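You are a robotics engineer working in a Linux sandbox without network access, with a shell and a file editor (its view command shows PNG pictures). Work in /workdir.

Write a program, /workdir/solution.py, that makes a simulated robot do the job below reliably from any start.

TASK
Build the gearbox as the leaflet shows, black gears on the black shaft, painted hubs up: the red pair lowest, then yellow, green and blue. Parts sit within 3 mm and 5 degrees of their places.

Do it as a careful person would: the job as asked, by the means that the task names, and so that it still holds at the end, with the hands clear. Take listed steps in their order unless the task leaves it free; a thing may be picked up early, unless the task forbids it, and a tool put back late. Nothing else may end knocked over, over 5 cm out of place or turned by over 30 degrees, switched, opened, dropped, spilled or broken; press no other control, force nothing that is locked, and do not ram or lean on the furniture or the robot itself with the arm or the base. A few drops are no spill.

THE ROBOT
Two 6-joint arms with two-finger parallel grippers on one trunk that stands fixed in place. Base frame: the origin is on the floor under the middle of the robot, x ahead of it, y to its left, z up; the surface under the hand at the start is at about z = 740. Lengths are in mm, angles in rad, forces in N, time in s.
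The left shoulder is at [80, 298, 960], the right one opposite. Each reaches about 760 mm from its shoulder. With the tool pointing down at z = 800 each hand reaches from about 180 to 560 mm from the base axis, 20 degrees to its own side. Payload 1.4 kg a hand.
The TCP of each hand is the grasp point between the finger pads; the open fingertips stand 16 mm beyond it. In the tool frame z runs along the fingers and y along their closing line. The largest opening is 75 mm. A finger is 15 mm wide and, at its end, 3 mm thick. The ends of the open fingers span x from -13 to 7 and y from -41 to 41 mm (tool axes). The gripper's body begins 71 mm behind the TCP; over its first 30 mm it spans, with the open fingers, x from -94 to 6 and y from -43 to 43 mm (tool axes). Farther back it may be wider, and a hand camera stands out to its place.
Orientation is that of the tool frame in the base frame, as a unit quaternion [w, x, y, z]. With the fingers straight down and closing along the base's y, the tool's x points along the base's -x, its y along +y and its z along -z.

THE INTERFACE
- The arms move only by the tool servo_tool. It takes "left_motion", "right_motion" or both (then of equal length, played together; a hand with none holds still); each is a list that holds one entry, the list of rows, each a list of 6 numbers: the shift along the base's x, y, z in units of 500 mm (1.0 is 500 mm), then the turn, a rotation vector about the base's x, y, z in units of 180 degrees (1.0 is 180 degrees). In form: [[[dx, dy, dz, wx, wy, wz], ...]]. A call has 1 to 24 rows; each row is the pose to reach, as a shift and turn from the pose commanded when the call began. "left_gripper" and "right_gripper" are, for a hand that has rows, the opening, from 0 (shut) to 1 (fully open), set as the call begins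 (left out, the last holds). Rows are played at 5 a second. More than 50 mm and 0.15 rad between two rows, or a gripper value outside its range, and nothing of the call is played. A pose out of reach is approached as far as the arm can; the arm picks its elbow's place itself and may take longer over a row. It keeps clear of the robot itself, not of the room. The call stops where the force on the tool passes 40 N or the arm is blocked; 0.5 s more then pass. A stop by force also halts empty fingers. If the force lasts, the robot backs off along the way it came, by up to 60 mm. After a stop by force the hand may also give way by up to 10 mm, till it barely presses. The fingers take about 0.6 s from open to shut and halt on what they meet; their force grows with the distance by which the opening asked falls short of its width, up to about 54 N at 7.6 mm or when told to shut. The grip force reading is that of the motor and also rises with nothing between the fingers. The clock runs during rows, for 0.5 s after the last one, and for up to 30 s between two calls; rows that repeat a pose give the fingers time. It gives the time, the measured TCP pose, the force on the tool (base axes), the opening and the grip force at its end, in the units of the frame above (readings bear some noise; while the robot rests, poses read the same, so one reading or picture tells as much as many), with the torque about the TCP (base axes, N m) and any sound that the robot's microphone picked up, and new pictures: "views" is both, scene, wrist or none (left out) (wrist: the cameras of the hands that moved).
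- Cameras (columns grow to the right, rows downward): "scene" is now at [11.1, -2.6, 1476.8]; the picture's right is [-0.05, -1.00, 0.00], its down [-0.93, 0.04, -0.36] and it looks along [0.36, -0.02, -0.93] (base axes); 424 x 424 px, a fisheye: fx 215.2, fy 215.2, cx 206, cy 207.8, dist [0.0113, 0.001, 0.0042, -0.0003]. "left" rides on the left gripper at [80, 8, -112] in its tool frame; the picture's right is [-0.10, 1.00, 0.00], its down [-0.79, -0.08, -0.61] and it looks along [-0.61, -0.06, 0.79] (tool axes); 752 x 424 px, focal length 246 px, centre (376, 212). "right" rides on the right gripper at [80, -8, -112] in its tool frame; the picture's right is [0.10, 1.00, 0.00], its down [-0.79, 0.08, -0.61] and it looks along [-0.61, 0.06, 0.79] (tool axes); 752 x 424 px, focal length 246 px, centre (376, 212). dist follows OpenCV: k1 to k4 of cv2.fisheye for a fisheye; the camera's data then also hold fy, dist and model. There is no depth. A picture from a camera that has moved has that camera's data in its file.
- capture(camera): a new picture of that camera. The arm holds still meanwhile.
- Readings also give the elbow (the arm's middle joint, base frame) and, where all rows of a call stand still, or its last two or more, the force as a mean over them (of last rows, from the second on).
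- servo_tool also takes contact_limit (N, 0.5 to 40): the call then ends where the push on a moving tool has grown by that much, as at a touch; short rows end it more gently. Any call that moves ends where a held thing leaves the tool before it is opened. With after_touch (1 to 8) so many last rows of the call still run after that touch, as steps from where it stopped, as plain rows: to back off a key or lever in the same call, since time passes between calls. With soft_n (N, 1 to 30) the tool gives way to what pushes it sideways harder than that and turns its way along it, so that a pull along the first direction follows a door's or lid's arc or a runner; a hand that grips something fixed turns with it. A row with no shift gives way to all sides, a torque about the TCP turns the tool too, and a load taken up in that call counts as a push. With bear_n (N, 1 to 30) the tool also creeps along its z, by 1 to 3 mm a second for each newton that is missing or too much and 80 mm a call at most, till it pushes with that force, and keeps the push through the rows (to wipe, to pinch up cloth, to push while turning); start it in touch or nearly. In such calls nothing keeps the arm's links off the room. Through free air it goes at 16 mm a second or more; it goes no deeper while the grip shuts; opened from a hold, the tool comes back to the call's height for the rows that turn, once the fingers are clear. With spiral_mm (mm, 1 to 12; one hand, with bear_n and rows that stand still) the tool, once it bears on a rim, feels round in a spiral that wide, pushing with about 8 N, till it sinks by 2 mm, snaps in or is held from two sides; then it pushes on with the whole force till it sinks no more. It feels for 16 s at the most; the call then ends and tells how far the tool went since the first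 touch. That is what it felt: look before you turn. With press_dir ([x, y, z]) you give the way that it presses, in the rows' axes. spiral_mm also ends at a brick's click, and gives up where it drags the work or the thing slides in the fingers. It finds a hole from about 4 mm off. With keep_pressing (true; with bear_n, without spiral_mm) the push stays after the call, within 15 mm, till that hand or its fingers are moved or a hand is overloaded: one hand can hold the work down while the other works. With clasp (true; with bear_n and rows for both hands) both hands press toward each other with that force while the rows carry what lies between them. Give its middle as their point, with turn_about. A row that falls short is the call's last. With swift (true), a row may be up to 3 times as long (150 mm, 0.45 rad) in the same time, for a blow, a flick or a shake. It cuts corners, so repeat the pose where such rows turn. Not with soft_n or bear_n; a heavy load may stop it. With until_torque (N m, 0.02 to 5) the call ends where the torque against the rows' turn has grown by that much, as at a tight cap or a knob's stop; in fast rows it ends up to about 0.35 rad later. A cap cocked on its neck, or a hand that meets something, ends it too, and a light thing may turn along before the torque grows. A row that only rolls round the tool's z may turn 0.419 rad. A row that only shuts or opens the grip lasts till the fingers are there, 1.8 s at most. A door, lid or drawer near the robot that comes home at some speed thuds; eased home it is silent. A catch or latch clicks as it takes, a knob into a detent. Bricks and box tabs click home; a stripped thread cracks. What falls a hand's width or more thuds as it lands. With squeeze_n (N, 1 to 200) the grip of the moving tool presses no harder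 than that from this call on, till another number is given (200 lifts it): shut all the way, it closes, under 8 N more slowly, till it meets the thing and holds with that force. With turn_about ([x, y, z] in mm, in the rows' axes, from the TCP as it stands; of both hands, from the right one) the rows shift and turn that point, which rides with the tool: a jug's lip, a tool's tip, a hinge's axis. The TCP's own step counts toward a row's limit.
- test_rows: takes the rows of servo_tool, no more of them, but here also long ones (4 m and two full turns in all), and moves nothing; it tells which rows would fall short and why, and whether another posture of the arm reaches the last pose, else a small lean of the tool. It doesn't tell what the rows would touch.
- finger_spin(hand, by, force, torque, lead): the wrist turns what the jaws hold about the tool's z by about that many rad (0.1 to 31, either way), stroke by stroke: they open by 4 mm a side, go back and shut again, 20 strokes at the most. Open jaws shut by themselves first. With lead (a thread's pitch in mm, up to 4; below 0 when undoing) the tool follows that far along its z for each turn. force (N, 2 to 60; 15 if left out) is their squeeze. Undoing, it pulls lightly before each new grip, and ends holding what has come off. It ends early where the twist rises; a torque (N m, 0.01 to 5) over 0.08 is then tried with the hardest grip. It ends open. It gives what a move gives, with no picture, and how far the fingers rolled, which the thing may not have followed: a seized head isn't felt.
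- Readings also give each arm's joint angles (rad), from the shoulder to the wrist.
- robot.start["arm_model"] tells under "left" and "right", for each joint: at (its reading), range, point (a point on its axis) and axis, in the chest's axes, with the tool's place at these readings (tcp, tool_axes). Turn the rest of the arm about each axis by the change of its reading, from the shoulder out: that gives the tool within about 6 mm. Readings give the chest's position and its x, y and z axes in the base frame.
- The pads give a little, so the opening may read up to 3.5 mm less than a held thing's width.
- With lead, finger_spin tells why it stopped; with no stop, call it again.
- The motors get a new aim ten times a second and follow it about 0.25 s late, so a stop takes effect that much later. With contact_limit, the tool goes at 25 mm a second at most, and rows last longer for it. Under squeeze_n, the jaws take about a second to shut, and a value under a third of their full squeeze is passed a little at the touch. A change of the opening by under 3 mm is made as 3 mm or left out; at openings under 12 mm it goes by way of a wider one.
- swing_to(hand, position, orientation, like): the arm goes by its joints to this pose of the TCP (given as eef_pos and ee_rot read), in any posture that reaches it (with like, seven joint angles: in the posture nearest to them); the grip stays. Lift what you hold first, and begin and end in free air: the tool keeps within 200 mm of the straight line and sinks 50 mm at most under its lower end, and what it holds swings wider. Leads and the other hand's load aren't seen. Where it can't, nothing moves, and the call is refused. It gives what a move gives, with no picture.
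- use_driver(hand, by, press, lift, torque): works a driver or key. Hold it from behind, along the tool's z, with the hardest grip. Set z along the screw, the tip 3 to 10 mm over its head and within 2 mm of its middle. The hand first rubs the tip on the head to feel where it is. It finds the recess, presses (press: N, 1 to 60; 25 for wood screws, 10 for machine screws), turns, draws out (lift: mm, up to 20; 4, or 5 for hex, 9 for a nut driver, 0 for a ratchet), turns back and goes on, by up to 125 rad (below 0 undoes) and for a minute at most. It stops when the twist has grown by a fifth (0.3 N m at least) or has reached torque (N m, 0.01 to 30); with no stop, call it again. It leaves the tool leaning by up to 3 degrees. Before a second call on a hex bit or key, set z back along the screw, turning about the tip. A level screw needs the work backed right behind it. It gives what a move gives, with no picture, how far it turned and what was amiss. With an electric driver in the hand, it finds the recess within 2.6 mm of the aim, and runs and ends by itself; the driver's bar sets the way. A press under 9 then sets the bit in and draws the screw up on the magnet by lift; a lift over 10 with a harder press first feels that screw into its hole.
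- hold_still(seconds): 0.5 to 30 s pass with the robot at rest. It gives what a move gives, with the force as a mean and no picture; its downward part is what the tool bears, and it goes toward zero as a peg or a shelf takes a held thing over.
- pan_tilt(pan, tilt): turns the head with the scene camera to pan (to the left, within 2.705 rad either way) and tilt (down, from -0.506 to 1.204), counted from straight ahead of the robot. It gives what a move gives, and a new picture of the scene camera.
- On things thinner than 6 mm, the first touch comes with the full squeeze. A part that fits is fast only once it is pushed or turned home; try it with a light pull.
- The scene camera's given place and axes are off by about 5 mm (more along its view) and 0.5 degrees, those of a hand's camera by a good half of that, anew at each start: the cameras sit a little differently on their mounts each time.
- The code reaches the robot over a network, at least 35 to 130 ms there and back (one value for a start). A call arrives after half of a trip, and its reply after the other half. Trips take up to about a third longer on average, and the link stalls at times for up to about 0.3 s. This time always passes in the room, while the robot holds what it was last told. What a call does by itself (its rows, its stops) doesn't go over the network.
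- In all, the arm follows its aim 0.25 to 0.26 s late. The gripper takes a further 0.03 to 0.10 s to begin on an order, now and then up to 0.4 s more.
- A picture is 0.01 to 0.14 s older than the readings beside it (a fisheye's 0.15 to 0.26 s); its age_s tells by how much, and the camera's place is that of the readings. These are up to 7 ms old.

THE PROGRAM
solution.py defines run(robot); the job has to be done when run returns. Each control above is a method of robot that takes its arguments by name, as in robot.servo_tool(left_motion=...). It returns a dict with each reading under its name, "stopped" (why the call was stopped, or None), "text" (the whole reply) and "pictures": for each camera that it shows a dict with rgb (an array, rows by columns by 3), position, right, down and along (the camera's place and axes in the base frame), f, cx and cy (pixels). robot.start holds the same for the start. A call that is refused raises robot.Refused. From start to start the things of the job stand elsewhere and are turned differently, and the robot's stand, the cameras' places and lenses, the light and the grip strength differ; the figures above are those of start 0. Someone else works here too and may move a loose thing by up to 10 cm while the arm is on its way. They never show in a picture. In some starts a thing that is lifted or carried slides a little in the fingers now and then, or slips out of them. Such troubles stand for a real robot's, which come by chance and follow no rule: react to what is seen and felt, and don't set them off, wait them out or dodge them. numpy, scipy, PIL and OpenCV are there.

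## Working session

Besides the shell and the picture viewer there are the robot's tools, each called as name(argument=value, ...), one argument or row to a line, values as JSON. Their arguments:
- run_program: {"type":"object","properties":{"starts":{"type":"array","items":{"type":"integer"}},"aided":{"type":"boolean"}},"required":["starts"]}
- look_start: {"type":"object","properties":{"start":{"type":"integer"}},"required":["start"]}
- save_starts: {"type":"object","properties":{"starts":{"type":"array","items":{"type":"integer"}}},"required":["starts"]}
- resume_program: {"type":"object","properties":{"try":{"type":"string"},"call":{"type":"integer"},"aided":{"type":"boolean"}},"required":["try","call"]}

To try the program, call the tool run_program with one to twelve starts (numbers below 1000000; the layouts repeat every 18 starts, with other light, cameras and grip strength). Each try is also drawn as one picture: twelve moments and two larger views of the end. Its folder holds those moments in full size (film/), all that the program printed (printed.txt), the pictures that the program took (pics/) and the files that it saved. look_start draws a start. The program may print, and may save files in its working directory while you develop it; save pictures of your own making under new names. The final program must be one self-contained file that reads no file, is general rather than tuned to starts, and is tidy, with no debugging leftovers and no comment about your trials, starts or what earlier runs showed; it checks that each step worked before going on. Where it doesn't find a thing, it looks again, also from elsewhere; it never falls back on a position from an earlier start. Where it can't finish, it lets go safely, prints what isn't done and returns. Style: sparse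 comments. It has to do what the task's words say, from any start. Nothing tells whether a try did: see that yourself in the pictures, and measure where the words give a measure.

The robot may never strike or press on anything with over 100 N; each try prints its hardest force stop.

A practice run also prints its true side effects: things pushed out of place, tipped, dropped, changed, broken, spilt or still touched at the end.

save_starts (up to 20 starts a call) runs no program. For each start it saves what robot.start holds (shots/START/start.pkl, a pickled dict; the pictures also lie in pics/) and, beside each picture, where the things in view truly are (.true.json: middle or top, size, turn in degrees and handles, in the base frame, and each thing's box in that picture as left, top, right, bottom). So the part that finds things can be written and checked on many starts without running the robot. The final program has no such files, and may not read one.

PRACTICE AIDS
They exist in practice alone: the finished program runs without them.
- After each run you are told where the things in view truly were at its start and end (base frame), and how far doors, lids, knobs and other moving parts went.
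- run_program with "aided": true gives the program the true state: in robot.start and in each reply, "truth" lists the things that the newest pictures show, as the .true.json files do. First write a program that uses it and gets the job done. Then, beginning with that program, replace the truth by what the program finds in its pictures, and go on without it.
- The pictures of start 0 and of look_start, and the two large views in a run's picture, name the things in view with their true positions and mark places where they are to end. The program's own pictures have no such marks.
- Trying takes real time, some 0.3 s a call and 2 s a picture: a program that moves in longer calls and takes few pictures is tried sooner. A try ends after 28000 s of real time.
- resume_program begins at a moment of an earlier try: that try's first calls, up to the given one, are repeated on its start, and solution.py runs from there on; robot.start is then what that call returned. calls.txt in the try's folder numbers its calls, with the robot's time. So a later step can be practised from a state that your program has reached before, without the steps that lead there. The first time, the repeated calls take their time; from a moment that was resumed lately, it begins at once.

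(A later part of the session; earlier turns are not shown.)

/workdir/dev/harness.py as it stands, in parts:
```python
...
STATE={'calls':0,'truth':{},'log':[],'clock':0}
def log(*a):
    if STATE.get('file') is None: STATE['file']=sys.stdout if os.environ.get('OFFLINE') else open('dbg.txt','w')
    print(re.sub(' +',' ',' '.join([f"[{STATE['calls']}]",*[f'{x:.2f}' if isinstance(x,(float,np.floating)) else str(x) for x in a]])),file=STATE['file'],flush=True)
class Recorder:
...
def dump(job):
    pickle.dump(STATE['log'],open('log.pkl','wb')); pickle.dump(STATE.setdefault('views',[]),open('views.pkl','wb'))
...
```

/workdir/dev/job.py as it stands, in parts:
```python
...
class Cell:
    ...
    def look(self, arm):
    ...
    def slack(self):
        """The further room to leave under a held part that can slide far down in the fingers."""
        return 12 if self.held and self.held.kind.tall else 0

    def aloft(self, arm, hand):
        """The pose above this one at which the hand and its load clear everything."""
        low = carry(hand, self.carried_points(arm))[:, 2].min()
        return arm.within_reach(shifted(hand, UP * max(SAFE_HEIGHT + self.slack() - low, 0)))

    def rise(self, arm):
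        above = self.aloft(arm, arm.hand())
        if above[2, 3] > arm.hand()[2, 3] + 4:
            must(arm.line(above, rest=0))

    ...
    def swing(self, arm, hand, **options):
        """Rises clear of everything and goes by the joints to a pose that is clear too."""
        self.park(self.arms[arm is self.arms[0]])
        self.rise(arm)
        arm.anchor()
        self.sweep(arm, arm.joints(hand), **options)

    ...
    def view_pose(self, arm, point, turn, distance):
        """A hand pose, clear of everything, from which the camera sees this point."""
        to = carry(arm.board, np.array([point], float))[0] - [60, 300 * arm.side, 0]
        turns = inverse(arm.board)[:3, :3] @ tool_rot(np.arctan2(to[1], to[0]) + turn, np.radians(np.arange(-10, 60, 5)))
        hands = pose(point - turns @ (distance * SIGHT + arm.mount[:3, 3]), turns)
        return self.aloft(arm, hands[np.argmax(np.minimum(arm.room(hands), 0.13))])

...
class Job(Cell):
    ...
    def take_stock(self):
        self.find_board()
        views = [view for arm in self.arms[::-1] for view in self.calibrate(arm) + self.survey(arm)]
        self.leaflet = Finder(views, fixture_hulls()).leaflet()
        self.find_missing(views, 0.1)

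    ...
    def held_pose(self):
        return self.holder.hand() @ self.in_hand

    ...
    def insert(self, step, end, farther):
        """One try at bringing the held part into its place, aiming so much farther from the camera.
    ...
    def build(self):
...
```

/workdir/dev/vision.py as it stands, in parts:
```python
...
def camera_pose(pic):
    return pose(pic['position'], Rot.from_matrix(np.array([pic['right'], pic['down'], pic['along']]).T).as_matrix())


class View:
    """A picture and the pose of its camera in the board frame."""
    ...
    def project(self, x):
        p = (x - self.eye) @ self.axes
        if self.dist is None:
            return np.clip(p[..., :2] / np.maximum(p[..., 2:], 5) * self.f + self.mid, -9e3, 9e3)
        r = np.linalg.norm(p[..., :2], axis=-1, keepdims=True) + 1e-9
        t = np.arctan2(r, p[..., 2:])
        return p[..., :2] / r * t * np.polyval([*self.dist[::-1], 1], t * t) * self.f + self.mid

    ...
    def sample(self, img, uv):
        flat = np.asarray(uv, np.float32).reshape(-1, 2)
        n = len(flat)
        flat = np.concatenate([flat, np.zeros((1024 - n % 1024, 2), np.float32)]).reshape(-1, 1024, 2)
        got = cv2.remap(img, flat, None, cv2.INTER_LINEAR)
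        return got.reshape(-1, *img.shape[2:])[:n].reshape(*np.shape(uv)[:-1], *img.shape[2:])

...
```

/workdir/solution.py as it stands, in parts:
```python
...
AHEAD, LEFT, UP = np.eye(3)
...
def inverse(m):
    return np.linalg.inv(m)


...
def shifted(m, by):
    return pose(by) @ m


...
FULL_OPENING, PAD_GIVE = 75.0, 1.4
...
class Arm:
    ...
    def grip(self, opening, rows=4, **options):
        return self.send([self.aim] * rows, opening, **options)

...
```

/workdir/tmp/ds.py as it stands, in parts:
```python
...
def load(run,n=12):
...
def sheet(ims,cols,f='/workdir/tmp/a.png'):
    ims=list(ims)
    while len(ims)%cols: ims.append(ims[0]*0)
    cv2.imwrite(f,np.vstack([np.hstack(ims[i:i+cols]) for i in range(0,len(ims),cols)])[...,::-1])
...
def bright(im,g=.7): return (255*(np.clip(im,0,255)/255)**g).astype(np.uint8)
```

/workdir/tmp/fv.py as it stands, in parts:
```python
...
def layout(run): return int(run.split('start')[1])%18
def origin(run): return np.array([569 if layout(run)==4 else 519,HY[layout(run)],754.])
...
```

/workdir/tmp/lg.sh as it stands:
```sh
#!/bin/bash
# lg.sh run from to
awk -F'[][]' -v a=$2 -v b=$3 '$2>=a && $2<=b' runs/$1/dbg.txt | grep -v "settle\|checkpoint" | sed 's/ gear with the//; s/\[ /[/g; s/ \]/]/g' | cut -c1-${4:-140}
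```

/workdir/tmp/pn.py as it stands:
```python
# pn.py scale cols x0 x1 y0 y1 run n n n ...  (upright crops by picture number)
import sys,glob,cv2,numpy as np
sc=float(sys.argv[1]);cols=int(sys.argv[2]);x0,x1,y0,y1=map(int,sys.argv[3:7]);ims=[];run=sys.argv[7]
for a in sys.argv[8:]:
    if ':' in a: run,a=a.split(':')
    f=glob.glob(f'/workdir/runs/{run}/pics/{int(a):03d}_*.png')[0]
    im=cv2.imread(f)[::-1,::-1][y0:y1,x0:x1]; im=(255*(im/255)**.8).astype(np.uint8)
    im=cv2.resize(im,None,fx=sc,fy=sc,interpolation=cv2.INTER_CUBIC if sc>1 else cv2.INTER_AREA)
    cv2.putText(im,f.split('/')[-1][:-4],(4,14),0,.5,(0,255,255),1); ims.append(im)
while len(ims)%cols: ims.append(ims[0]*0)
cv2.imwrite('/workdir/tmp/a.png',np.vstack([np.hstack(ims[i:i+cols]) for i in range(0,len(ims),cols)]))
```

```bash
cd /workdir/tmp && cat > collect.py <<'E'
import sys,traceback,os,glob
os.environ['OPENBLAS_NUM_THREADS']='1'
sys.path.insert(0,'/workdir/dev')
from harness import *
from job import *
cv2.setNumThreads(1)
def small(v):
    v=copy.copy(v); v.img=v.img.astype(np.uint8); v.maps=None; return v
class Test(Job):
    def fit(s,step,end):
        if step in s.todo:
            arm=s.holder; part=s.held
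            s.rise(arm); goal=s.aloft(arm,shifted(end,UP*(step.at[2,3]+step.depth-end[2,3]+22+s.slack()))@inverse(s.in_hand))
            at=(goal@s.in_hand)[:3,3]
            while True:
                spot=np.r_[s.rnd.uniform(-42,60),s.rnd.uniform(-65,65),at[2]]
                if np.linalg.norm(spot-at)<70 and spot[0]+abs(spot[1])<90: break
            s.swing(arm,s.aloft(arm,shifted(goal,spot-at)))
            log('INJECT drop at',s.held_pose()[:3,3]); arm.grip(arm.width+4,3); arm.grip(0,6); s.held=None; s.parts.remove(part)
            views=[]; T={}
            for a,r in s.refs:
                s.swing(a,r.hand,views='wrist',opening=FULL_OPENING); views.append(s.look(a))
                for t in a.reply.get('truth') or []: T[(t['name'],tuple(t['centre']))]=t
            s.data.append(dict(kind=part.kind.name,views=[small(v) for v in views],truth=list(T.values()),calls=STATE['calls'],parts=[(p.kind.name,p.at,p.fitted) for p in s.parts]))
            pickle.dump(dict(refs=[small(r) for _,r in s.refs],drops=s.data,origin=STATE['origin'],leaflet=s.leaflet,arms=[{k:v for k,v in a.__dict__.items() if k not in('robot','reply')} for a in s.arms]),open('drops.pkl','wb'))
            step.part=part
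            if step is s.todo[-1]: raise SystemError
            return
        return Job.fit(s,step,end)
def run(robot):
    job=Test(Recorder(robot)); job.rnd=np.random.default_rng(int(abs(robot.start['left_eef_pos'][1])*10)); job.data=[]
    job.take_stock()
    job.refs=[(a,job.look_at2(a,t)) for a in job.arms for t in (-.8,0,.8)]
    k=int(job.rnd.integers(1,14)); rest=[s for s in job.steps[k+1:17]]
    job.todo=[job.steps[k]]+[rest[i] for i in job.rnd.choice(len(rest),2,replace=False)]
    every=job.steps
    class Few(list):
        def __iter__(s): return iter(every if sys._getframe(1).f_code.co_name not in('build','finish') else every[:k]+job.todo)
    job.steps=Few(every)
    try: job.build()
    except SystemError: pass
    except Exception: traceback.print_exc(file=sys.stdout); log(traceback.format_exc())
    dump(job)
def look_at2(s,arm,turn):
    s.swing(arm,s.view_pose(arm,[0,0,30],turn*arm.side,210),views='wrist',opening=FULL_OPENING); return s.look(arm)
Test.look_at2=look_at2
E
cp collect.py ../solution.py
```

```text
(no output)
```

run_program(
  starts=[5001,5002,5003,5004,5005,5006,5007,5008,5009,5011,5012,5013],
  aided=true,
)

```text
start 5001: the program ran to its end; ended at 333 s after 117 calls; force stops 0; side effects: none; picture: runs/050_start5001/film.png
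truly, at the start (base frame, mm): ball bearing middle [560.0, 248.0, 759.0], turned -56.0 degrees; main shaft middle [624.0, 160.0, 804.0], turned -90.0 degrees; thrust washer middle [624.0, 235.0, 763.0], turned -90.0 degrees; dowel pin middle [434.0, 100.0, 765.0], turned 78.0 degrees; ball bearing middle [362.0, -13.0, 759.0], turned 121.0 degrees; output shaft middle [624.0, -140.0, 801.0], turned -90.0 degrees; thrust washer middle [624.0, -215.0, 763.0], turned -90.0 degrees; dowel pin middle [392.0, 31.0, 765.0], turned 103.0 degrees; smallest black gear middle [356.0, 280.0, 760.0], turned 133.0 degrees; largest silver gear middle [425.0, -325.0, 760.0], turned 137.0 degrees; small black gear middle [331.0, 183.0, 755.0], turned 93.0 degrees; large silver gear middle [549.0, -155.0, 760.0], turned -90.0 degrees; large black gear middle [374.0, 101.0, 760.0], turned 51.0 degrees; small silver gear middle [458.0, -199.0, 760.0], turned -164.0 degrees; largest black gear middle [433.0, 198.0, 760.0], turned 1.0 degrees; smallest silver gear middle [346.0, -256.0, 760.0], turned -169.0 degrees
truly, at the end (base frame, mm): ball bearing middle [519.0, 30.0, 783.0], turned -98.0 degrees; main shaft middle [624.0, 160.0, 804.0], turned -90.0 degrees; thrust washer middle [556.0, 38.0, 769.0], turned -110.0 degrees; ball bearing middle [500.0, -5.0, 790.0], turned 130.0 degrees; output shaft middle [624.0, -140.0, 801.0], turned -90.0 degrees; thrust washer middle [624.0, -215.0, 763.0], turned -90.0 degrees; small black gear middle [331.0, 183.0, 755.0], turned 93.0 degrees; large silver gear middle [549.0, -155.0, 760.0], turned -90.0 degrees; large black gear middle [541.0, 1.0, 791.0], turned 54.0 degrees; small silver gear middle [458.0, -199.0, 760.0], turned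 -164.0 degrees; largest black gear middle [433.0, 198.0, 760.0], turned 1.0 degrees; shift drum middle [527.0, -310.0, 799.0], turned 165.0 degrees; end plate middle [459.0, 361.0, 770.0], turned 0.0 degrees; gearbox case middle [533.0, 10.0, 799.0], turned -90.0 degrees; gearbox board middle [504.0, 10.0, 758.0], turned -90.0 degrees; gearbox leaflet middle [808.0, -53.0, 873.0], turned -97.0 degrees
Setback: stopped in row 6 (right hand): the held thing left the tool

start 5002: the program ran to its end; ended at 315 s after 111 calls; force stops 0; side effects: none; picture: runs/050_start5002/film.png
truly, at the start (base frame, mm): ball bearing middle [465.0, 181.0, 759.0], turned -166.0 degrees; main shaft middle [624.0, 110.0, 804.0], turned -90.0 degrees; dowel pin middle [581.0, 280.0, 765.0], turned 22.0 degrees; ball bearing middle [363.0, -138.0, 759.0], turned -150.0 degrees; output shaft middle [624.0, -190.0, 801.0], turned -90.0 degrees; dowel pin middle [543.0, -394.0, 765.0], turned 111.0 degrees; smallest black gear middle [653.0, 295.0, 760.0], turned -46.0 degrees; largest silver gear middle [528.0, -247.0, 760.0], turned 64.0 degrees; small black gear middle [538.0, 197.0, 760.0], turned -141.0 degrees; large silver gear middle [391.0, -51.0, 760.0], turned -24.0 degrees; large black gear middle [386.0, 129.0, 760.0], turned -28.0 degrees; small silver gear middle [565.0, -344.0, 760.0], turned 5.0 degrees; largest black gear middle [548.0, 135.0, 760.0], turned 41.0 degrees; smallest silver gear middle [420.0, -215.0, 760.0], turned -11.0 degrees; shift drum middle [675.0, -344.0, 785.0], turned 73.0 degrees; end plate middle [459.0, 311.0, 770.0], turned 0.0 degrees
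truly, at the end (base frame, mm): ball bearing middle [519.0, -19.0, 783.0], turned 16.0 degrees; main shaft middle [624.0, 110.0, 804.0], turned -90.0 degrees; thrust washer middle [624.0, 185.0, 763.0], turned -90.0 degrees; dowel pin middle [484.0, 8.0, 772.0], turned -30.0 degrees; ball bearing middle [545.0, -95.0, 783.0], turned 64.0 degrees; output shaft middle [624.0, -190.0, 801.0], turned -90.0 degrees; thrust washer middle [624.0, -265.0, 763.0], turned -90.0 degrees; dowel pin middle [543.0, -394.0, 765.0], turned 111.0 degrees; smallest black gear middle [483.0, -71.0, 779.0], turned -65.0 degrees; largest silver gear middle [528.0, -247.0, 760.0], turned 64.0 degrees; small black gear middle [538.0, 197.0, 760.0], turned -141.0 degrees; large silver gear middle [391.0, -51.0, 760.0], turned -24.0 degrees; large black gear middle [386.0, 129.0, 760.0], turned -28.0 degrees; small silver gear middle [565.0, -344.0, 760.0], turned 5.0 degrees; largest black gear middle [548.0, 135.0, 760.0], turned 41.0 degrees; smallest silver gear middle [420.0, -215.0, 760.0], turned -11.0 degrees

start 5003: the program ran to its end; ended at 340 s after 131 calls; force stops 0; side effects: none; picture: runs/050_start5003/film.png
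truly, at the start (base frame, mm): ball bearing middle [355.0, 322.0, 759.0], turned 3.0 degrees; main shaft middle [624.0, 210.0, 804.0], turned -90.0 degrees; thrust washer middle [624.0, 285.0, 763.0], turned -90.0 degrees; dowel pin middle [392.0, 149.0, 765.0], turned 117.0 degrees; ball bearing middle [502.0, -314.0, 759.0], turned -160.0 degrees; output shaft middle [624.0, -90.0, 801.0], turned -90.0 degrees; thrust washer middle [624.0, -165.0, 763.0], turned -90.0 degrees; dowel pin middle [464.0, -181.0, 765.0], turned -98.0 degrees; smallest black gear middle [535.0, 196.0, 760.0], turned 84.0 degrees; largest silver gear middle [452.0, -239.0, 760.0], turned 171.0 degrees; small black gear middle [659.0, 381.0, 760.0], turned 173.0 degrees; large silver gear middle [350.0, 79.0, 760.0], turned 14.0 degrees; large black gear middle [459.0, 330.0, 760.0], turned 40.0 degrees; small silver gear middle [579.0, -306.0, 760.0], turned 82.0 degrees; largest black gear middle [342.0, 181.0, 760.0], turned 103.0 degrees; smallest silver gear middle [356.0, -75.0, 760.0], turned 143.0 degrees
truly, at the end (base frame, mm): ball bearing middle [519.0, 80.0, 783.0], turned -135.0 degrees; main shaft middle [700.0, -21.0, 747.0], turned 155.0 degrees; thrust washer middle [487.0, 106.0, 769.0], turned 145.0 degrees; ball bearing middle [519.0, 39.0, 783.0], turned -83.0 degrees; output shaft middle [624.0, -90.0, 801.0], turned -90.0 degrees; thrust washer middle [624.0, -165.0, 763.0], turned -90.0 degrees; dowel pin middle [464.0, -181.0, 765.0], turned -98.0 degrees; smallest black gear middle [535.0, 196.0, 760.0], turned 84.0 degrees; largest silver gear middle [452.0, -239.0, 760.0], turned 171.0 degrees; small black gear middle [659.0, 381.0, 760.0], turned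 173.0 degrees; large silver gear middle [350.0, 79.0, 760.0], turned 14.0 degrees; large black gear middle [459.0, 330.0, 760.0], turned 40.0 degrees; small silver gear middle [579.0, -306.0, 760.0], turned 82.0 degrees; largest black gear middle [342.0, 181.0, 760.0], turned 103.0 degrees; smallest silver gear middle [522.0, 48.0, 795.0], turned 167.0 degrees; shift drum middle [648.0, -294.0, 799.0], turned -14.0 degrees

start 5004: the program ran to its end; ended at 582 s after 238 calls; force stops 0; side effects: none; picture: runs/050_start5004/film.png
truly, at the start (base frame, mm): ball bearing middle [348.0, 295.0, 759.0], turned 147.0 degrees; main shaft middle [624.0, 210.0, 804.0], turned -90.0 degrees; thrust washer middle [624.0, 285.0, 763.0], turned -90.0 degrees; dowel pin middle [506.0, 290.0, 765.0], turned 117.0 degrees; ball bearing middle [348.0, -16.0, 759.0], turned -30.0 degrees; output shaft middle [624.0, -90.0, 801.0], turned -90.0 degrees; thrust washer middle [624.0, -165.0, 763.0], turned -90.0 degrees; dowel pin middle [656.0, -164.0, 765.0], turned -122.0 degrees; smallest black gear middle [457.0, 327.0, 760.0], turned -16.0 degrees; largest silver gear middle [457.0, -227.0, 760.0], turned 23.0 degrees; small black gear middle [589.0, 381.0, 760.0], turned 66.0 degrees; large silver gear middle [570.0, -304.0, 760.0], turned 147.0 degrees; large black gear middle [353.0, 234.0, 760.0], turned -56.0 degrees; small silver gear middle [554.0, -109.0, 760.0], turned -110.0 degrees; largest black gear middle [377.0, 127.0, 760.0], turned -127.0 degrees; smallest silver gear middle [400.0, -94.0, 760.0], turned -107.0 degrees
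truly, at the end (base frame, mm): ball bearing middle [519.0, 80.0, 783.0], turned 20.0 degrees; main shaft middle [519.0, 81.0, 818.0], turned -110.0 degrees; thrust washer middle [624.0, 285.0, 763.0], turned -90.0 degrees; dowel pin middle [506.0, 290.0, 765.0], turned 117.0 degrees; output shaft middle [519.0, 38.0, 815.0], turned -79.0 degrees; thrust washer middle [624.0, -165.0, 763.0], turned -90.0 degrees; dowel pin middle [656.0, -164.0, 765.0], turned -122.0 degrees; smallest black gear middle [519.0, 80.0, 795.0], turned -101.0 degrees; largest silver gear middle [519.0, 38.0, 795.0], turned 22.0 degrees; small black gear middle [519.0, 80.0, 808.0], turned 2.0 degrees; large silver gear middle [519.0, 38.0, 808.0], turned -142.0 degrees; large black gear middle [493.0, 107.0, 780.0], turned 29.0 degrees; small silver gear middle [554.0, -109.0, 760.0], turned -110.0 degrees; largest black gear middle [561.0, 95.0, 783.0], turned 23.0 degrees; smallest silver gear middle [443.0, 49.0, 767.0], turned -88.0 degrees; end plate middle [459.0, 411.0, 770.0], turned 0.0 degrees

start 5005: the program ran to its end; ended at 793 s after 337 calls; force stops 0; side effects: none; picture: runs/050_start5005/film.png
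truly, at the start (base frame, mm): ball bearing middle [384.0, -34.0, 759.0], turned -76.0 degrees; main shaft middle [624.0, 60.0, 804.0], turned -90.0 degrees; thrust washer middle [624.0, 135.0, 763.0], turned -90.0 degrees; dowel pin middle [484.0, 145.0, 765.0], turned -2.0 degrees; ball bearing middle [375.0, -168.0, 759.0], turned 155.0 degrees; output shaft middle [624.0, -240.0, 801.0], turned -90.0 degrees; thrust washer middle [624.0, -315.0, 763.0], turned -90.0 degrees; dowel pin middle [325.0, -338.0, 751.0], turned -61.0 degrees; smallest black gear middle [431.0, 342.0, 752.0], turned 178.0 degrees; largest silver gear middle [506.0, -414.0, 760.0], turned 102.0 degrees; small black gear middle [448.0, 50.0, 760.0], turned 76.0 degrees; large silver gear middle [345.0, -395.0, 760.0], turned 36.0 degrees; large black gear middle [586.0, 281.0, 760.0], turned -38.0 degrees; small silver gear middle [681.0, -432.0, 756.0], turned -70.0 degrees; largest black gear middle [354.0, 47.0, 760.0], turned -36.0 degrees; smallest silver gear middle [327.0, -243.0, 755.0], turned 15.0 degrees
truly, at the end (base frame, mm): ball bearing middle [519.0, -69.0, 783.0], turned 157.0 degrees; main shaft middle [519.0, -69.0, 818.0], turned -110.0 degrees; output shaft middle [519.0, -110.0, 815.0], turned -80.0 degrees; thrust washer middle [624.0, -315.0, 763.0], turned -90.0 degrees; dowel pin middle [325.0, -338.0, 751.0], turned -61.0 degrees; smallest black gear middle [519.0, -69.0, 795.0], turned 37.0 degrees; largest silver gear middle [519.0, -111.0, 795.0], turned -170.0 degrees; small black gear middle [519.0, -69.0, 808.0], turned 104.0 degrees; large silver gear middle [519.0, -110.0, 808.0], turned 129.0 degrees; large black gear middle [519.0, -69.0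, 821.0], turned -92.0 degrees; small silver gear middle [715.0, -430.0, 746.0], turned -52.0 degrees; largest black gear middle [354.0, 47.0, 760.0], turned -36.0 degrees; smallest silver gear middle [327.0, -243.0, 755.0], turned 15.0 degrees; shift drum middle [585.0, -503.0, 799.0], turned 4.0 degrees; end plate middle [459.0, 261.0, 770.0], turned 0.0 degrees; gearbox leaflet middle [814.0, -162.0, 873.0], turned -83.0 degrees
Setback: the fingers missed the silver gear with the green hub
Setback: the fingers missed the silver gear with the green hub
Setback: the fingers missed the silver gear with the green hub
Setback: the fingers missed the silver gear with the green hub
Setback: the fingers missed the silver gear with the green hub
Setback: the fingers missed the silver gear with the green hub
Setback: the fingers missed the silver gear with the green hub
Setback: the fingers missed the silver gear with the green hub
Setback: the fingers missed the silver gear with the green hub

start 5006: the program ran to its end; ended at 811 s after 348 calls; force stops 0; side effects: none; picture: runs/050_start5006/film.png
truly, at the start (base frame, mm): ball bearing middle [411.0, 108.0, 759.0], turned 87.0 degrees; main shaft middle [624.0, 160.0, 804.0], turned -90.0 degrees; thrust washer middle [624.0, 235.0, 763.0], turned -90.0 degrees; dowel pin middle [422.0, 68.0, 765.0], turned 73.0 degrees; ball bearing middle [372.0, -113.0, 759.0], turned -179.0 degrees; output shaft middle [624.0, -140.0, 801.0], turned -90.0 degrees; thrust washer middle [624.0, -215.0, 763.0], turned -90.0 degrees; dowel pin middle [577.0, -262.0, 765.0], turned 51.0 degrees; smallest black gear middle [350.0, 216.0, 760.0], turned 173.0 degrees; largest silver gear middle [357.0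, -312.0, 760.0], turned 165.0 degrees; small black gear middle [424.0, 175.0, 760.0], turned -111.0 degrees; large silver gear middle [658.0, -303.0, 760.0], turned 166.0 degrees; large black gear middle [638.0, 344.0, 760.0], turned 171.0 degrees; small silver gear middle [537.0, -378.0, 760.0], turned -99.0 degrees; largest black gear middle [450.0, 443.0, 755.0], turned -118.0 degrees; smallest silver gear middle [390.0, -34.0, 760.0], turned -20.0 degrees
truly, at the end (base frame, mm): ball bearing middle [519.0, 31.0, 783.0], turned 8.0 degrees; main shaft middle [519.0, 31.0, 818.0], turned -109.0 degrees; thrust washer middle [497.0, -48.0, 769.0], turned 158.0 degrees; output shaft middle [519.0, -11.0, 815.0], turned -71.0 degrees; dowel pin middle [476.0, -19.0, 772.0], turned 2.0 degrees; smallest black gear middle [518.0, 31.0, 795.0], turned 112.0 degrees; largest silver gear middle [519.0, -11.0, 795.0], turned -123.0 degrees; small black gear middle [518.0, 31.0, 808.0], turned -154.0 degrees; large silver gear middle [519.0, -11.0, 808.0], turned -106.0 degrees; large black gear middle [518.0, 31.0, 821.0], turned 121.0 degrees; small silver gear middle [518.0, -11.0, 821.0], turned -11.0 degrees; largest black gear middle [518.0, 31.0, 834.0], turned 134.0 degrees; smallest silver gear middle [518.0, -11.0, 834.0], turned -4.0 degrees; shift drum middle [494.0, -318.0, 799.0], turned -166.0 degrees; end plate middle [459.0, 361.0, 770.0], turned 0.0 degrees; gearbox case middle [533.0, 10.0, 799.0], turned -90.0 degrees

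start 5007: the program ran to its end; ended at 714 s after 287 calls; force stops 0; side effects: none; picture: runs/050_start5007/film.png
truly, at the start (base frame, mm): ball bearing middle [515.0, 299.0, 759.0], turned -179.0 degrees; main shaft middle [624.0, 210.0, 804.0], turned -90.0 degrees; thrust washer middle [624.0, 285.0, 763.0], turned -90.0 degrees; dowel pin middle [529.0, 250.0, 765.0], turned -44.0 degrees; ball bearing middle [505.0, -291.0, 759.0], turned 168.0 degrees; output shaft middle [624.0, -90.0, 801.0], turned -90.0 degrees; smallest black gear middle [306.0, 303.0, 746.0], turned 93.0 degrees; largest silver gear middle [391.0, -40.0, 760.0], turned 51.0 degrees; small black gear middle [582.0, 229.0, 760.0], turned 73.0 degrees; large silver gear middle [517.0, -144.0, 760.0], turned 173.0 degrees; large black gear middle [347.0, 125.0, 760.0], turned -72.0 degrees; small silver gear middle [326.0, -148.0, 755.0], turned 171.0 degrees; largest black gear middle [406.0, 140.0, 760.0], turned 91.0 degrees; smallest silver gear middle [628.0, -229.0, 760.0], turned 2.0 degrees; shift drum middle [391.0, -228.0, 799.0], turned -23.0 degrees; end plate middle [459.0, 411.0, 770.0], turned 0.0 degrees
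truly, at the end (base frame, mm): ball bearing middle [519.0, 81.0, 783.0], turned 112.0 degrees; main shaft middle [519.0, 81.0, 818.0], turned -111.0 degrees; thrust washer middle [624.0, 285.0, 763.0], turned -90.0 degrees; dowel pin middle [529.0, 250.0, 765.0], turned -44.0 degrees; output shaft middle [519.0, 42.0, 815.0], turned -72.0 degrees; thrust washer middle [624.0, -165.0, 763.0], turned -90.0 degrees; dowel pin middle [501.0, 38.0, 810.0], turned 36.0 degrees; smallest black gear middle [519.0, 81.0, 795.0], turned -151.0 degrees; largest silver gear middle [519.0, 40.0, 795.0], turned 81.0 degrees; small black gear middle [519.0, 81.0, 808.0], turned 27.0 degrees; large silver gear middle [553.0, 9.0, 790.0], turned 23.0 degrees; large black gear middle [347.0, 125.0, 760.0], turned -72.0 degrees; small silver gear middle [326.0, -148.0, 755.0], turned 171.0 degrees; largest black gear middle [406.0, 140.0, 760.0], turned 91.0 degrees; smallest silver gear middle [628.0, -229.0, 760.0], turned 2.0 degrees; shift drum middle [687.0, 60.0, 754.0], turned 7.0 degrees

start 5008: the program ran to its end; ended at 905 s after 397 calls; force stops 1, the hardest at 40 N; side effects: none; picture: runs/050_start5008/film.png
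truly, at the start (base frame, mm): ball bearing middle [520.0, 231.0, 759.0], turned -176.0 degrees; main shaft middle [674.0, 160.0, 804.0], turned -90.0 degrees; dowel pin middle [407.0, 211.0, 765.0], turned -169.0 degrees; ball bearing middle [382.0, -4.0, 755.0], turned -179.0 degrees; output shaft middle [674.0, -140.0, 801.0], turned -90.0 degrees; dowel pin middle [454.0, 19.0, 765.0], turned 35.0 degrees; smallest black gear middle [437.0, 278.0, 760.0], turned 83.0 degrees; largest silver gear middle [524.0, -339.0, 760.0], turned -42.0 degrees; small black gear middle [709.0, 372.0, 760.0], turned 76.0 degrees; large silver gear middle [384.0, -242.0, 759.0], turned -26.0 degrees; large black gear middle [544.0, 167.0, 760.0], turned 47.0 degrees; small silver gear middle [624.0, -296.0, 760.0], turned 60.0 degrees; largest black gear middle [410.0, 96.0, 760.0], turned -117.0 degrees; smallest silver gear middle [734.0, -351.0, 754.0], turned 105.0 degrees; shift drum middle [460.0, -188.0, 799.0], turned 44.0 degrees; end plate middle [509.0, 361.0, 770.0], turned 0.0 degrees
truly, at the end (base frame, mm): ball bearing middle [569.0, 31.0, 783.0], turned -169.0 degrees; main shaft middle [569.0, 31.0, 818.0], turned -109.0 degrees; thrust washer middle [569.0, 31.0, 842.0], turned -109.0 degrees; dowel pin middle [571.0, 69.0, 772.0], turned -81.0 degrees; output shaft middle [569.0, -11.0, 815.0], turned -79.0 degrees; thrust washer middle [538.0, -38.0, 769.0], turned -163.0 degrees; dowel pin middle [558.0, -55.0, 772.0], turned -43.0 degrees; smallest black gear middle [569.0, 31.0, 795.0], turned 64.0 degrees; largest silver gear middle [570.0, -11.0, 795.0], turned 21.0 degrees; small black gear middle [569.0, 31.0, 808.0], turned 70.0 degrees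; large silver gear middle [570.0, -11.0, 808.0], turned 44.0 degrees; large black gear middle [569.0, 31.0, 821.0], turned 8.0 degrees; small silver gear middle [569.0, -11.0, 821.0], turned 107.0 degrees; largest black gear middle [569.0, 31.0, 834.0], turned -117.0 degrees; smallest silver gear middle [569.0, -10.0, 834.0], turned 154.0 degrees; end plate middle [509.0, 361.0, 770.0], turned 0.0 degrees
Setback: the ball bearing has moved

start 5009: the program ran to its end; ended at 870 s after 365 calls; force stops 0; side effects: none; picture: runs/050_start5009/film.png
truly, at the start (base frame, mm): ball bearing middle [463.0, 134.0, 759.0], turned 35.0 degrees; main shaft middle [624.0, 110.0, 804.0], turned -90.0 degrees; dowel pin middle [390.0, 232.0, 765.0], turned -126.0 degrees; ball bearing middle [516.0, -388.0, 759.0], turned 55.0 degrees; output shaft middle [624.0, -190.0, 801.0], turned -90.0 degrees; dowel pin middle [641.0, -55.0, 765.0], turned 174.0 degrees; largest silver gear middle [342.0, -196.0, 760.0], turned 18.0 degrees; small black gear middle [331.0, 22.0, 755.0], turned -35.0 degrees; large silver gear middle [370.0, -357.0, 760.0], turned -147.0 degrees; large black gear middle [534.0, 128.0, 760.0], turned -102.0 degrees; small silver gear middle [644.0, -422.0, 760.0], turned -93.0 degrees; largest black gear middle [343.0, 100.0, 760.0], turned -42.0 degrees; smallest silver gear middle [334.0, -73.0, 758.0], turned 153.0 degrees; shift drum middle [526.0, -262.0, 799.0], turned -74.0 degrees; end plate middle [459.0, 311.0, 770.0], turned 0.0 degrees; gearbox board middle [504.0, -40.0, 758.0], turned -90.0 degrees
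truly, at the end (base frame, mm): ball bearing middle [519.0, -19.0, 783.0], turned -154.0 degrees; main shaft middle [519.0, -19.0, 818.0], turned -100.0 degrees; thrust washer middle [624.0, 185.0, 763.0], turned -90.0 degrees; output shaft middle [519.0, -61.0, 815.0], turned -71.0 degrees; thrust washer middle [536.0, -96.0, 769.0], turned -117.0 degrees; smallest black gear middle [519.0, -19.0, 795.0], turned 140.0 degrees; largest silver gear middle [519.0, -60.0, 795.0], turned 60.0 degrees; small black gear middle [519.0, -19.0, 808.0], turned -137.0 degrees; large silver gear middle [519.0, -61.0, 808.0], turned -64.0 degrees; large black gear middle [519.0, -19.0, 821.0], turned -131.0 degrees; small silver gear middle [519.0, -60.0, 821.0], turned -30.0 degrees; largest black gear middle [519.0, -19.0, 834.0], turned -53.0 degrees; smallest silver gear middle [485.0, 9.0, 788.0], turned 45.0 degrees; shift drum middle [526.0, -262.0, 799.0], turned -74.0 degrees; end plate middle [459.0, 311.0, 770.0], turned 0.0 degrees; gearbox case middle [533.0, -40.0, 799.0], turned -90.0 degrees

start 5011: the program ran to its end; ended at 723 s after 292 calls; force stops 0; side effects: none; picture: runs/050_start5011/film.png
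truly, at the start (base frame, mm): ball bearing middle [451.0, 159.0, 759.0], turned -22.0 degrees; main shaft middle [624.0, 110.0, 804.0], turned -90.0 degrees; thrust washer middle [624.0, 185.0, 763.0], turned -90.0 degrees; dowel pin middle [360.0, 244.0, 765.0], turned 156.0 degrees; ball bearing middle [463.0, -261.0, 759.0], turned -93.0 degrees; dowel pin middle [425.0, -95.0, 765.0], turned -162.0 degrees; smallest black gear middle [585.0, 312.0, 760.0], turned -62.0 degrees; largest silver gear middle [447.0, -339.0, 760.0], turned -81.0 degrees; small black gear middle [576.0, 117.0, 760.0], turned 64.0 degrees; large silver gear middle [346.0, -280.0, 760.0], turned 69.0 degrees; large black gear middle [569.0, 221.0, 760.0], turned 52.0 degrees; small silver gear middle [556.0, -389.0, 760.0], turned -113.0 degrees; largest black gear middle [386.0, 46.0, 760.0], turned 61.0 degrees; smallest silver gear middle [424.0, -185.0, 760.0], turned 119.0 degrees; shift drum middle [576.0, -197.0, 799.0], turned -151.0 degrees; end plate middle [459.0, 311.0, 770.0], turned 0.0 degrees
truly, at the end (base frame, mm): ball bearing middle [519.0, -19.0, 783.0], turned -38.0 degrees; main shaft middle [519.0, -19.0, 818.0], turned -114.0 degrees; thrust washer middle [624.0, 185.0, 763.0], turned -90.0 degrees; output shaft middle [519.0, -61.0, 815.0], turned -70.0 degrees; thrust washer middle [624.0, -265.0, 763.0], turned -90.0 degrees; dowel pin middle [494.0, -94.0, 772.0], turned -43.0 degrees; smallest black gear middle [519.0, -19.0, 795.0], turned -118.0 degrees; largest silver gear middle [520.0, -61.0, 795.0], turned -3.0 degrees; small black gear middle [519.0, -19.0, 808.0], turned 26.0 degrees; large silver gear middle [520.0, -61.0, 808.0], turned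 137.0 degrees; large black gear middle [519.0, -19.0, 821.0], turned 12.0 degrees; small silver gear middle [520.0, -61.0, 821.0], turned -48.0 degrees; largest black gear middle [519.0, -19.0, 834.0], turned 62.0 degrees; smallest silver gear middle [452.0, -56.0, 776.0], turned 138.0 degrees; shift drum middle [555.0, -146.0, 778.0], turned 42.0 degrees; end plate middle [459.0, 311.0, 770.0], turned 0.0 degrees

start 5012: the program ran to its end; ended at 693 s after 282 calls; force stops 0; side effects: none; picture: runs/050_start5012/film.png
truly, at the start (base frame, mm): ball bearing middle [340.0, 139.0, 759.0], turned -176.0 degrees; main shaft middle [624.0, 210.0, 804.0], turned -90.0 degrees; dowel pin middle [491.0, 344.0, 765.0], turned 63.0 degrees; ball bearing middle [410.0, -119.0, 759.0], turned 154.0 degrees; output shaft middle [624.0, -90.0, 801.0], turned -90.0 degrees; dowel pin middle [479.0, -94.0, 765.0], turned -132.0 degrees; smallest black gear middle [420.0, 164.0, 760.0], turned -55.0 degrees; largest silver gear middle [443.0, -267.0, 760.0], turned -28.0 degrees; small black gear middle [500.0, 213.0, 760.0], turned 93.0 degrees; large silver gear middle [543.0, -152.0, 760.0], turned 123.0 degrees; large black gear middle [652.0, 418.0, 760.0], turned 66.0 degrees; small silver gear middle [352.0, -197.0, 760.0], turned -92.0 degrees; largest black gear middle [476.0, 276.0, 760.0], turned 17.0 degrees; smallest silver gear middle [374.0, -15.0, 760.0], turned -19.0 degrees; shift drum middle [573.0, -294.0, 799.0], turned 147.0 degrees; end plate middle [459.0, 411.0, 770.0], turned 0.0 degrees
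truly, at the end (base frame, mm): ball bearing middle [519.0, 81.0, 783.0], turned 91.0 degrees; main shaft middle [519.0, 81.0, 818.0], turned -110.0 degrees; thrust washer middle [624.0, 285.0, 763.0], turned -90.0 degrees; dowel pin middle [491.0, 344.0, 765.0], turned 63.0 degrees; output shaft middle [519.0, 39.0, 815.0], turned -71.0 degrees; thrust washer middle [548.0, 7.0, 773.0], turned -29.0 degrees; dowel pin middle [542.0, -2.0, 772.0], turned -112.0 degrees; smallest black gear middle [519.0, 81.0, 795.0], turned -113.0 degrees; largest silver gear middle [519.0, 39.0, 795.0], turned 41.0 degrees; small black gear middle [519.0, 81.0, 808.0], turned 46.0 degrees; large silver gear middle [519.0, 39.0, 808.0], turned 176.0 degrees; large black gear middle [519.0, 80.0, 821.0], turned 4.0 degrees; small silver gear middle [518.0, 39.0, 821.0], turned -65.0 degrees; largest black gear middle [518.0, 39.0, 834.0], turned -24.0 degrees; smallest silver gear middle [374.0, -15.0, 760.0], turned -19.0 degrees; shift drum middle [573.0, -294.0, 799.0], turned 147.0 degrees
Setback: the ball bearing has moved

start 5013: the program ran to its end; ended at 818 s after 336 calls; force stops 0; side effects: none; picture: runs/050_start5013/film.png
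truly, at the start (base frame, mm): ball bearing middle [415.0, 136.0, 759.0], turned 14.0 degrees; main shaft middle [624.0, 110.0, 804.0], turned -90.0 degrees; dowel pin middle [475.0, 139.0, 765.0], turned -99.0 degrees; ball bearing middle [395.0, -376.0, 759.0], turned -1.0 degrees; output shaft middle [624.0, -190.0, 801.0], turned -90.0 degrees; thrust washer middle [624.0, -265.0, 763.0], turned -90.0 degrees; dowel pin middle [400.0, -72.0, 765.0], turned -159.0 degrees; smallest black gear middle [302.0, 192.0, 746.0], turned 88.0 degrees; largest silver gear middle [580.0, -434.0, 760.0], turned -148.0 degrees; small black gear middle [347.0, 28.0, 760.0], turned -15.0 degrees; large silver gear middle [402.0, -208.0, 760.0], turned 168.0 degrees; large black gear middle [601.0, 293.0, 760.0], turned -18.0 degrees; small silver gear middle [564.0, -230.0, 760.0], turned -138.0 degrees; largest black gear middle [572.0, 217.0, 760.0], turned 20.0 degrees; smallest silver gear middle [659.0, -77.0, 760.0], turned -7.0 degrees; shift drum middle [490.0, -381.0, 799.0], turned 66.0 degrees
truly, at the end (base frame, mm): ball bearing middle [519.0, -19.0, 783.0], turned -13.0 degrees; main shaft middle [520.0, -17.0, 818.0], turned -101.0 degrees; thrust washer middle [624.0, 185.0, 763.0], turned -90.0 degrees; dowel pin middle [556.0, 5.0, 772.0], turned -53.0 degrees; output shaft middle [521.0, -63.0, 815.0], turned -79.0 degrees; thrust washer middle [624.0, -265.0, 763.0], turned -90.0 degrees; smallest black gear middle [520.0, -18.0, 795.0], turned -101.0 degrees; largest silver gear middle [520.0, -62.0, 795.0], turned -69.0 degrees; small black gear middle [519.0, -18.0, 808.0], turned -34.0 degrees; large silver gear middle [521.0, -63.0, 808.0],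 turned -137.0 degrees; large black gear middle [519.0, -17.0, 821.0], turned -63.0 degrees; small silver gear middle [521.0, -63.0, 821.0], turned -88.0 degrees; largest black gear middle [520.0, -16.0, 834.0], turned -11.0 degrees; smallest silver gear middle [556.0, -83.0, 786.0], turned 45.0 degrees; shift drum middle [481.0, -42.0, 814.0], turned 92.0 degrees; end plate middle [459.0, 311.0, 770.0], turned 0.0 degrees
```

```bash
cd /workdir && cp tmp/final_v4.py solution.py; grep -n "silver gear with the green" runs/050_start5005/dbg.txt | head -3; n=$(grep "===== silver gear with the green" runs/050_start5005/dbg.txt | head -1 | tr -d '[' | cut -d']' -f1); bash tmp/lg.sh 050_start5005 $n $((n+45)) 170 | grep -v "^\[[0-9]*\] view"; ls runs/050_start5005/pics/*.png | sed 's/.*pics\///; s/.png//; s/_left/L/; s/_right/R/' | sort -n | tail -50 | tr '\n' ' '
```

```text
17:[16] found silver gear with the green hub 0.37 [ 162.02 -342.22 1.73] 23.99
208:[233] ===== silver gear with the green hub [ 162.02 -342.22 1.73] 23.99
218:[244] FAILED the fingers missed the silver gear with the green hub
[233] placed 0.95 -0.36 1
[233] truth placed [0. 0. -1.] [0]
[233] ===== silver green hub [162.02 -342.22 1.73] 23.99
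[238] believed 0.57 0.54 [162.41 -341.85 1.66] 24.33
[238] search 0.53 [152.67 -341.38 7.24] 45.14 0:0.52/0.20 35:0.63/0.17 145:0.70/0.86 180:0.64/0.76
[238] truth studied [9.3 -0.6 -6.7] [25]
[238] plan right cost 4.84 pick 0.15 pitch 85.00 width 47.00 own 0.02 via [0. 0. 1. -132. 60. 0.]
[239] sight 0.43 share 0.21 seen 0.49 [0. 0. 0.]
[240] sight 0.29 share 0.42 seen 0.57 [-1.59 -0.03 -0.54]
[243] gripped 0.00 47.00 [0.95 -1.06 1.01]
[243] truth at grip [44.9 1.4 -15.2] [0]
[244] FAILED the fingers missed the silver green hub
[244] ===== silver green hub [151.08 -341.41 6.7] 45.02
[248] believed -0.01 0.97 [151.8 -341.79 6.83] 43.26
[248] search 0.47 [171.03 -339.89 6.93] 42.95 35:0.57/0.75 90:0.16/0.54 145:0.38/0.61 180:-0.05/0.44
[248] truth studied [25. -0.1 -15.4] [0]
[248] plan right cost 4.87 pick 0.18 pitch 85.00 width 47.00 own 0.02 via [0. 0. 1. -132. 60. 0.]
[249] sight 0.19 share 0.07 seen 0.39 [0. 0. 0.]
[250] sight 0.09 share 0.33 seen 0.80 [0. 0. 0.]
[257] gripped 0.00 47.00 [0.56 -1.09 0.47]
[257] truth at grip [25. -0.1 -15.4] [0]
[258] FAILED the fingers missed the silver green hub
[258] ===== silver green hub [171.03 -339.89 6.93] 42.95
[262] believed 0.27 0.26 [171.03 -339.89 6.93] 42.95
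[262] search 0.27 [177.33 -329.53 9.75] 61.47 35:0.37/0.23 90:0.17/0.30 145:0.25/0.65 180:0.12/0.37
[262] truth studied [18.7 -10.5 -18.3] [0]
[262] plan right cost 6.95 pick 0.28 pitch 105.00 width 47.00 own 0.29 via [-0.71 0.71 0. -127.4 55.4 23.5]
[263] sight 0.05 share 0.00 seen 0.25 [0. 0. 0.]
[264] sight 0.05 share 0.31 seen 1.33 [0. 0. 0.]
[267] gripped 0.00 47.00 [-0.59 0.11 -3.49]
[267] truth at grip [18.7 -10.5 -18.3] [0]
[268] FAILED the fingers missed the silver green hub
[268] ===== silver green hub [177.33 -329.53 9.75] 61.47
[273] believed 0.16 0.22 [177.33 -329.53 9.75] 61.47
[273] search 0.41 [170.83 -339.17 6.41] 42.08 35:0.51/0.69 90:0.18/0.26 145:0.35/0.64 180:0.06/0.31
[273] truth studied [25.2 -0.8 -14.9] [0]
[273] plan right cost 5.79 pick 0.72 pitch 80.00 width 47.00 own 0.07 via [0. 0. 1. -132. 60. 0.]
[274] sight 0.04 share 0.07 seen 0.58 [0. 0. 0.]
[275] sight 0.18 share 0.53 seen 0.62 [-0.85 -0.32 -0.28]
[278] gripped 0.00 47.00 [0.15 -0.67 0.54]
[278] truth at grip [25.2 -0.8 -14.9] [0]
247R 251L 252L 260L 272L 275R 276R 278R 279R 280R 286R 287R 288R 289R 291R 301R 302R 303R 304R 306R 312R 314R 315R 316R 317R 324R 325R 326R 327R 328R 336R 339R 340R 341R 342R 350R 351R 352R 353R 355R 361R 363R 364R 365R 366R 375R 376R 377R 378R 379R 
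```

```bash
cd /workdir && python3 tmp/pn.py 1.2 4 216 536 174 424 050_start5005 275 276 278 279 280 286 287 288 301 302 303 306
```

```text
(no output)
```

View /workdir/tmp/a.png

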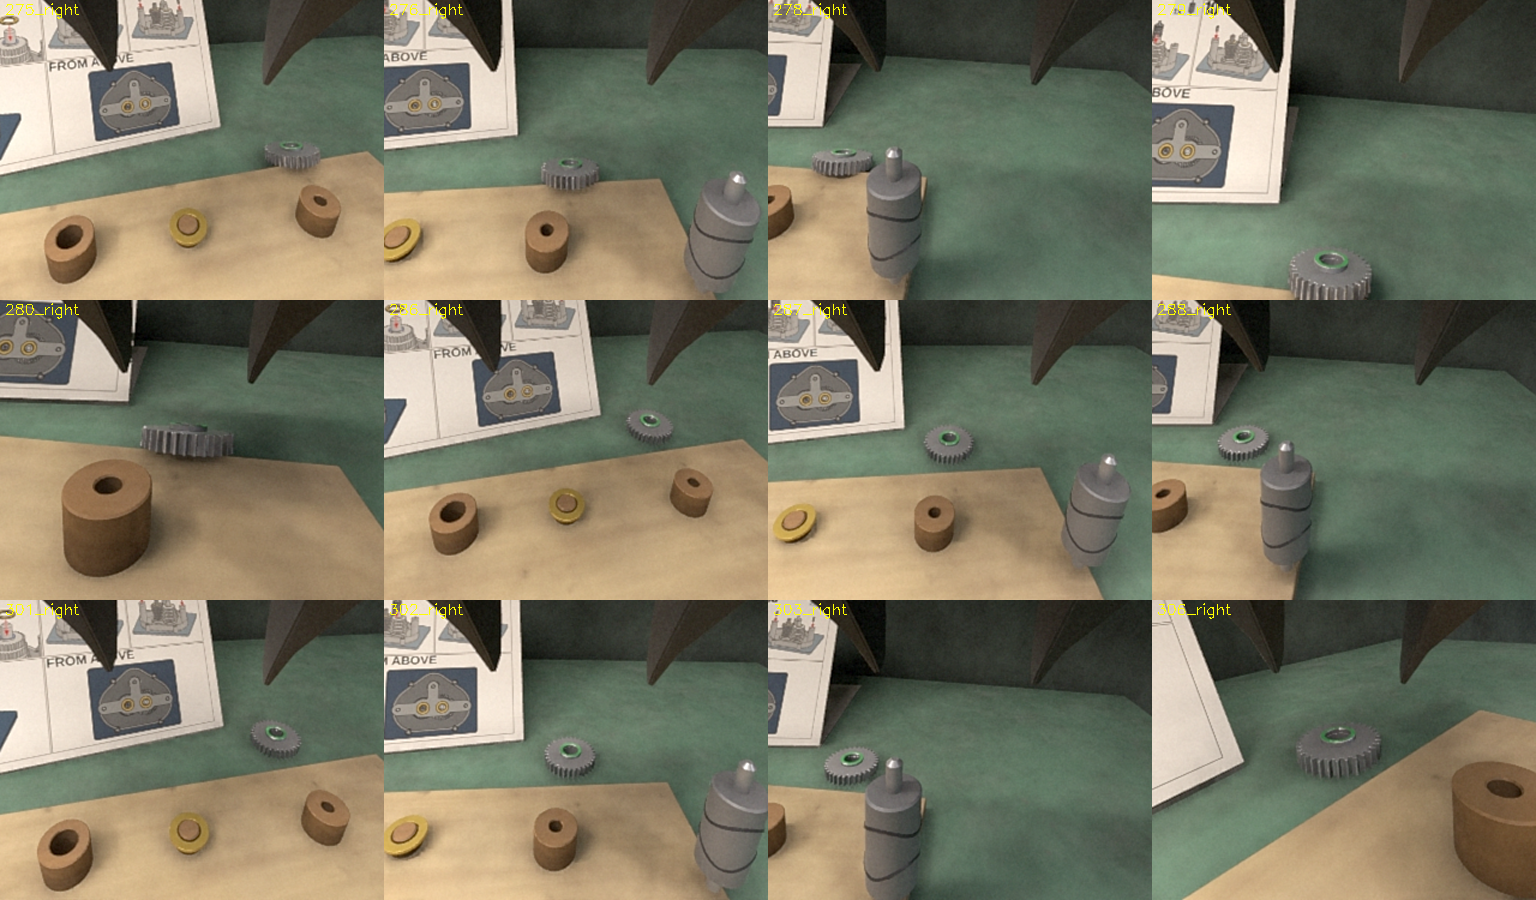

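```bash
cd /workdir/tmp && python3 - <<'E'
from fv import *
ims=[]
for run in ('049_start17320','049_start93457','048_start5028','048_start5033','039_start14567','039_start2021','048_start5055','037_start'):
    g=glob.glob(f'/workdir/runs/{run}*/pics/00[34]_scene.png')
    if not g: continue
    f=g[0]; run=f.split('/')[-3]; j=json.load(open(f[:-3]+'json')); j['rgb']=cv2.imread(f)[...,::-1]; o=origin(run)
    v=View(j,camera_pose(j)); xs,ys=np.arange(600,-350,-4.),np.arange(950,-950,-4.)
    im=v.sample(v.img,v.project(np.stack(np.broadcast_arrays(xs[:,None]+o[0],ys+o[1],740.),-1))).astype(np.uint8).copy()
    im=bright(im).copy()
    for x0,x1,y,c in ((-225,185,490,(255,0,0)),(-222,400,560,(0,0,255))): cv2.rectangle(im,(int((950-y)/4),int((600-x1)/4)),(int((950+y)/4),int((600-x0)/4)),c,1)
    cv2.putText(im,f'{layout(run)} hy {o[1]:.0f}',(4,14),0,.5,(255,255,0),1); ims.append(im)
sheet(ims,3)
E
```

```text
(no output)
```

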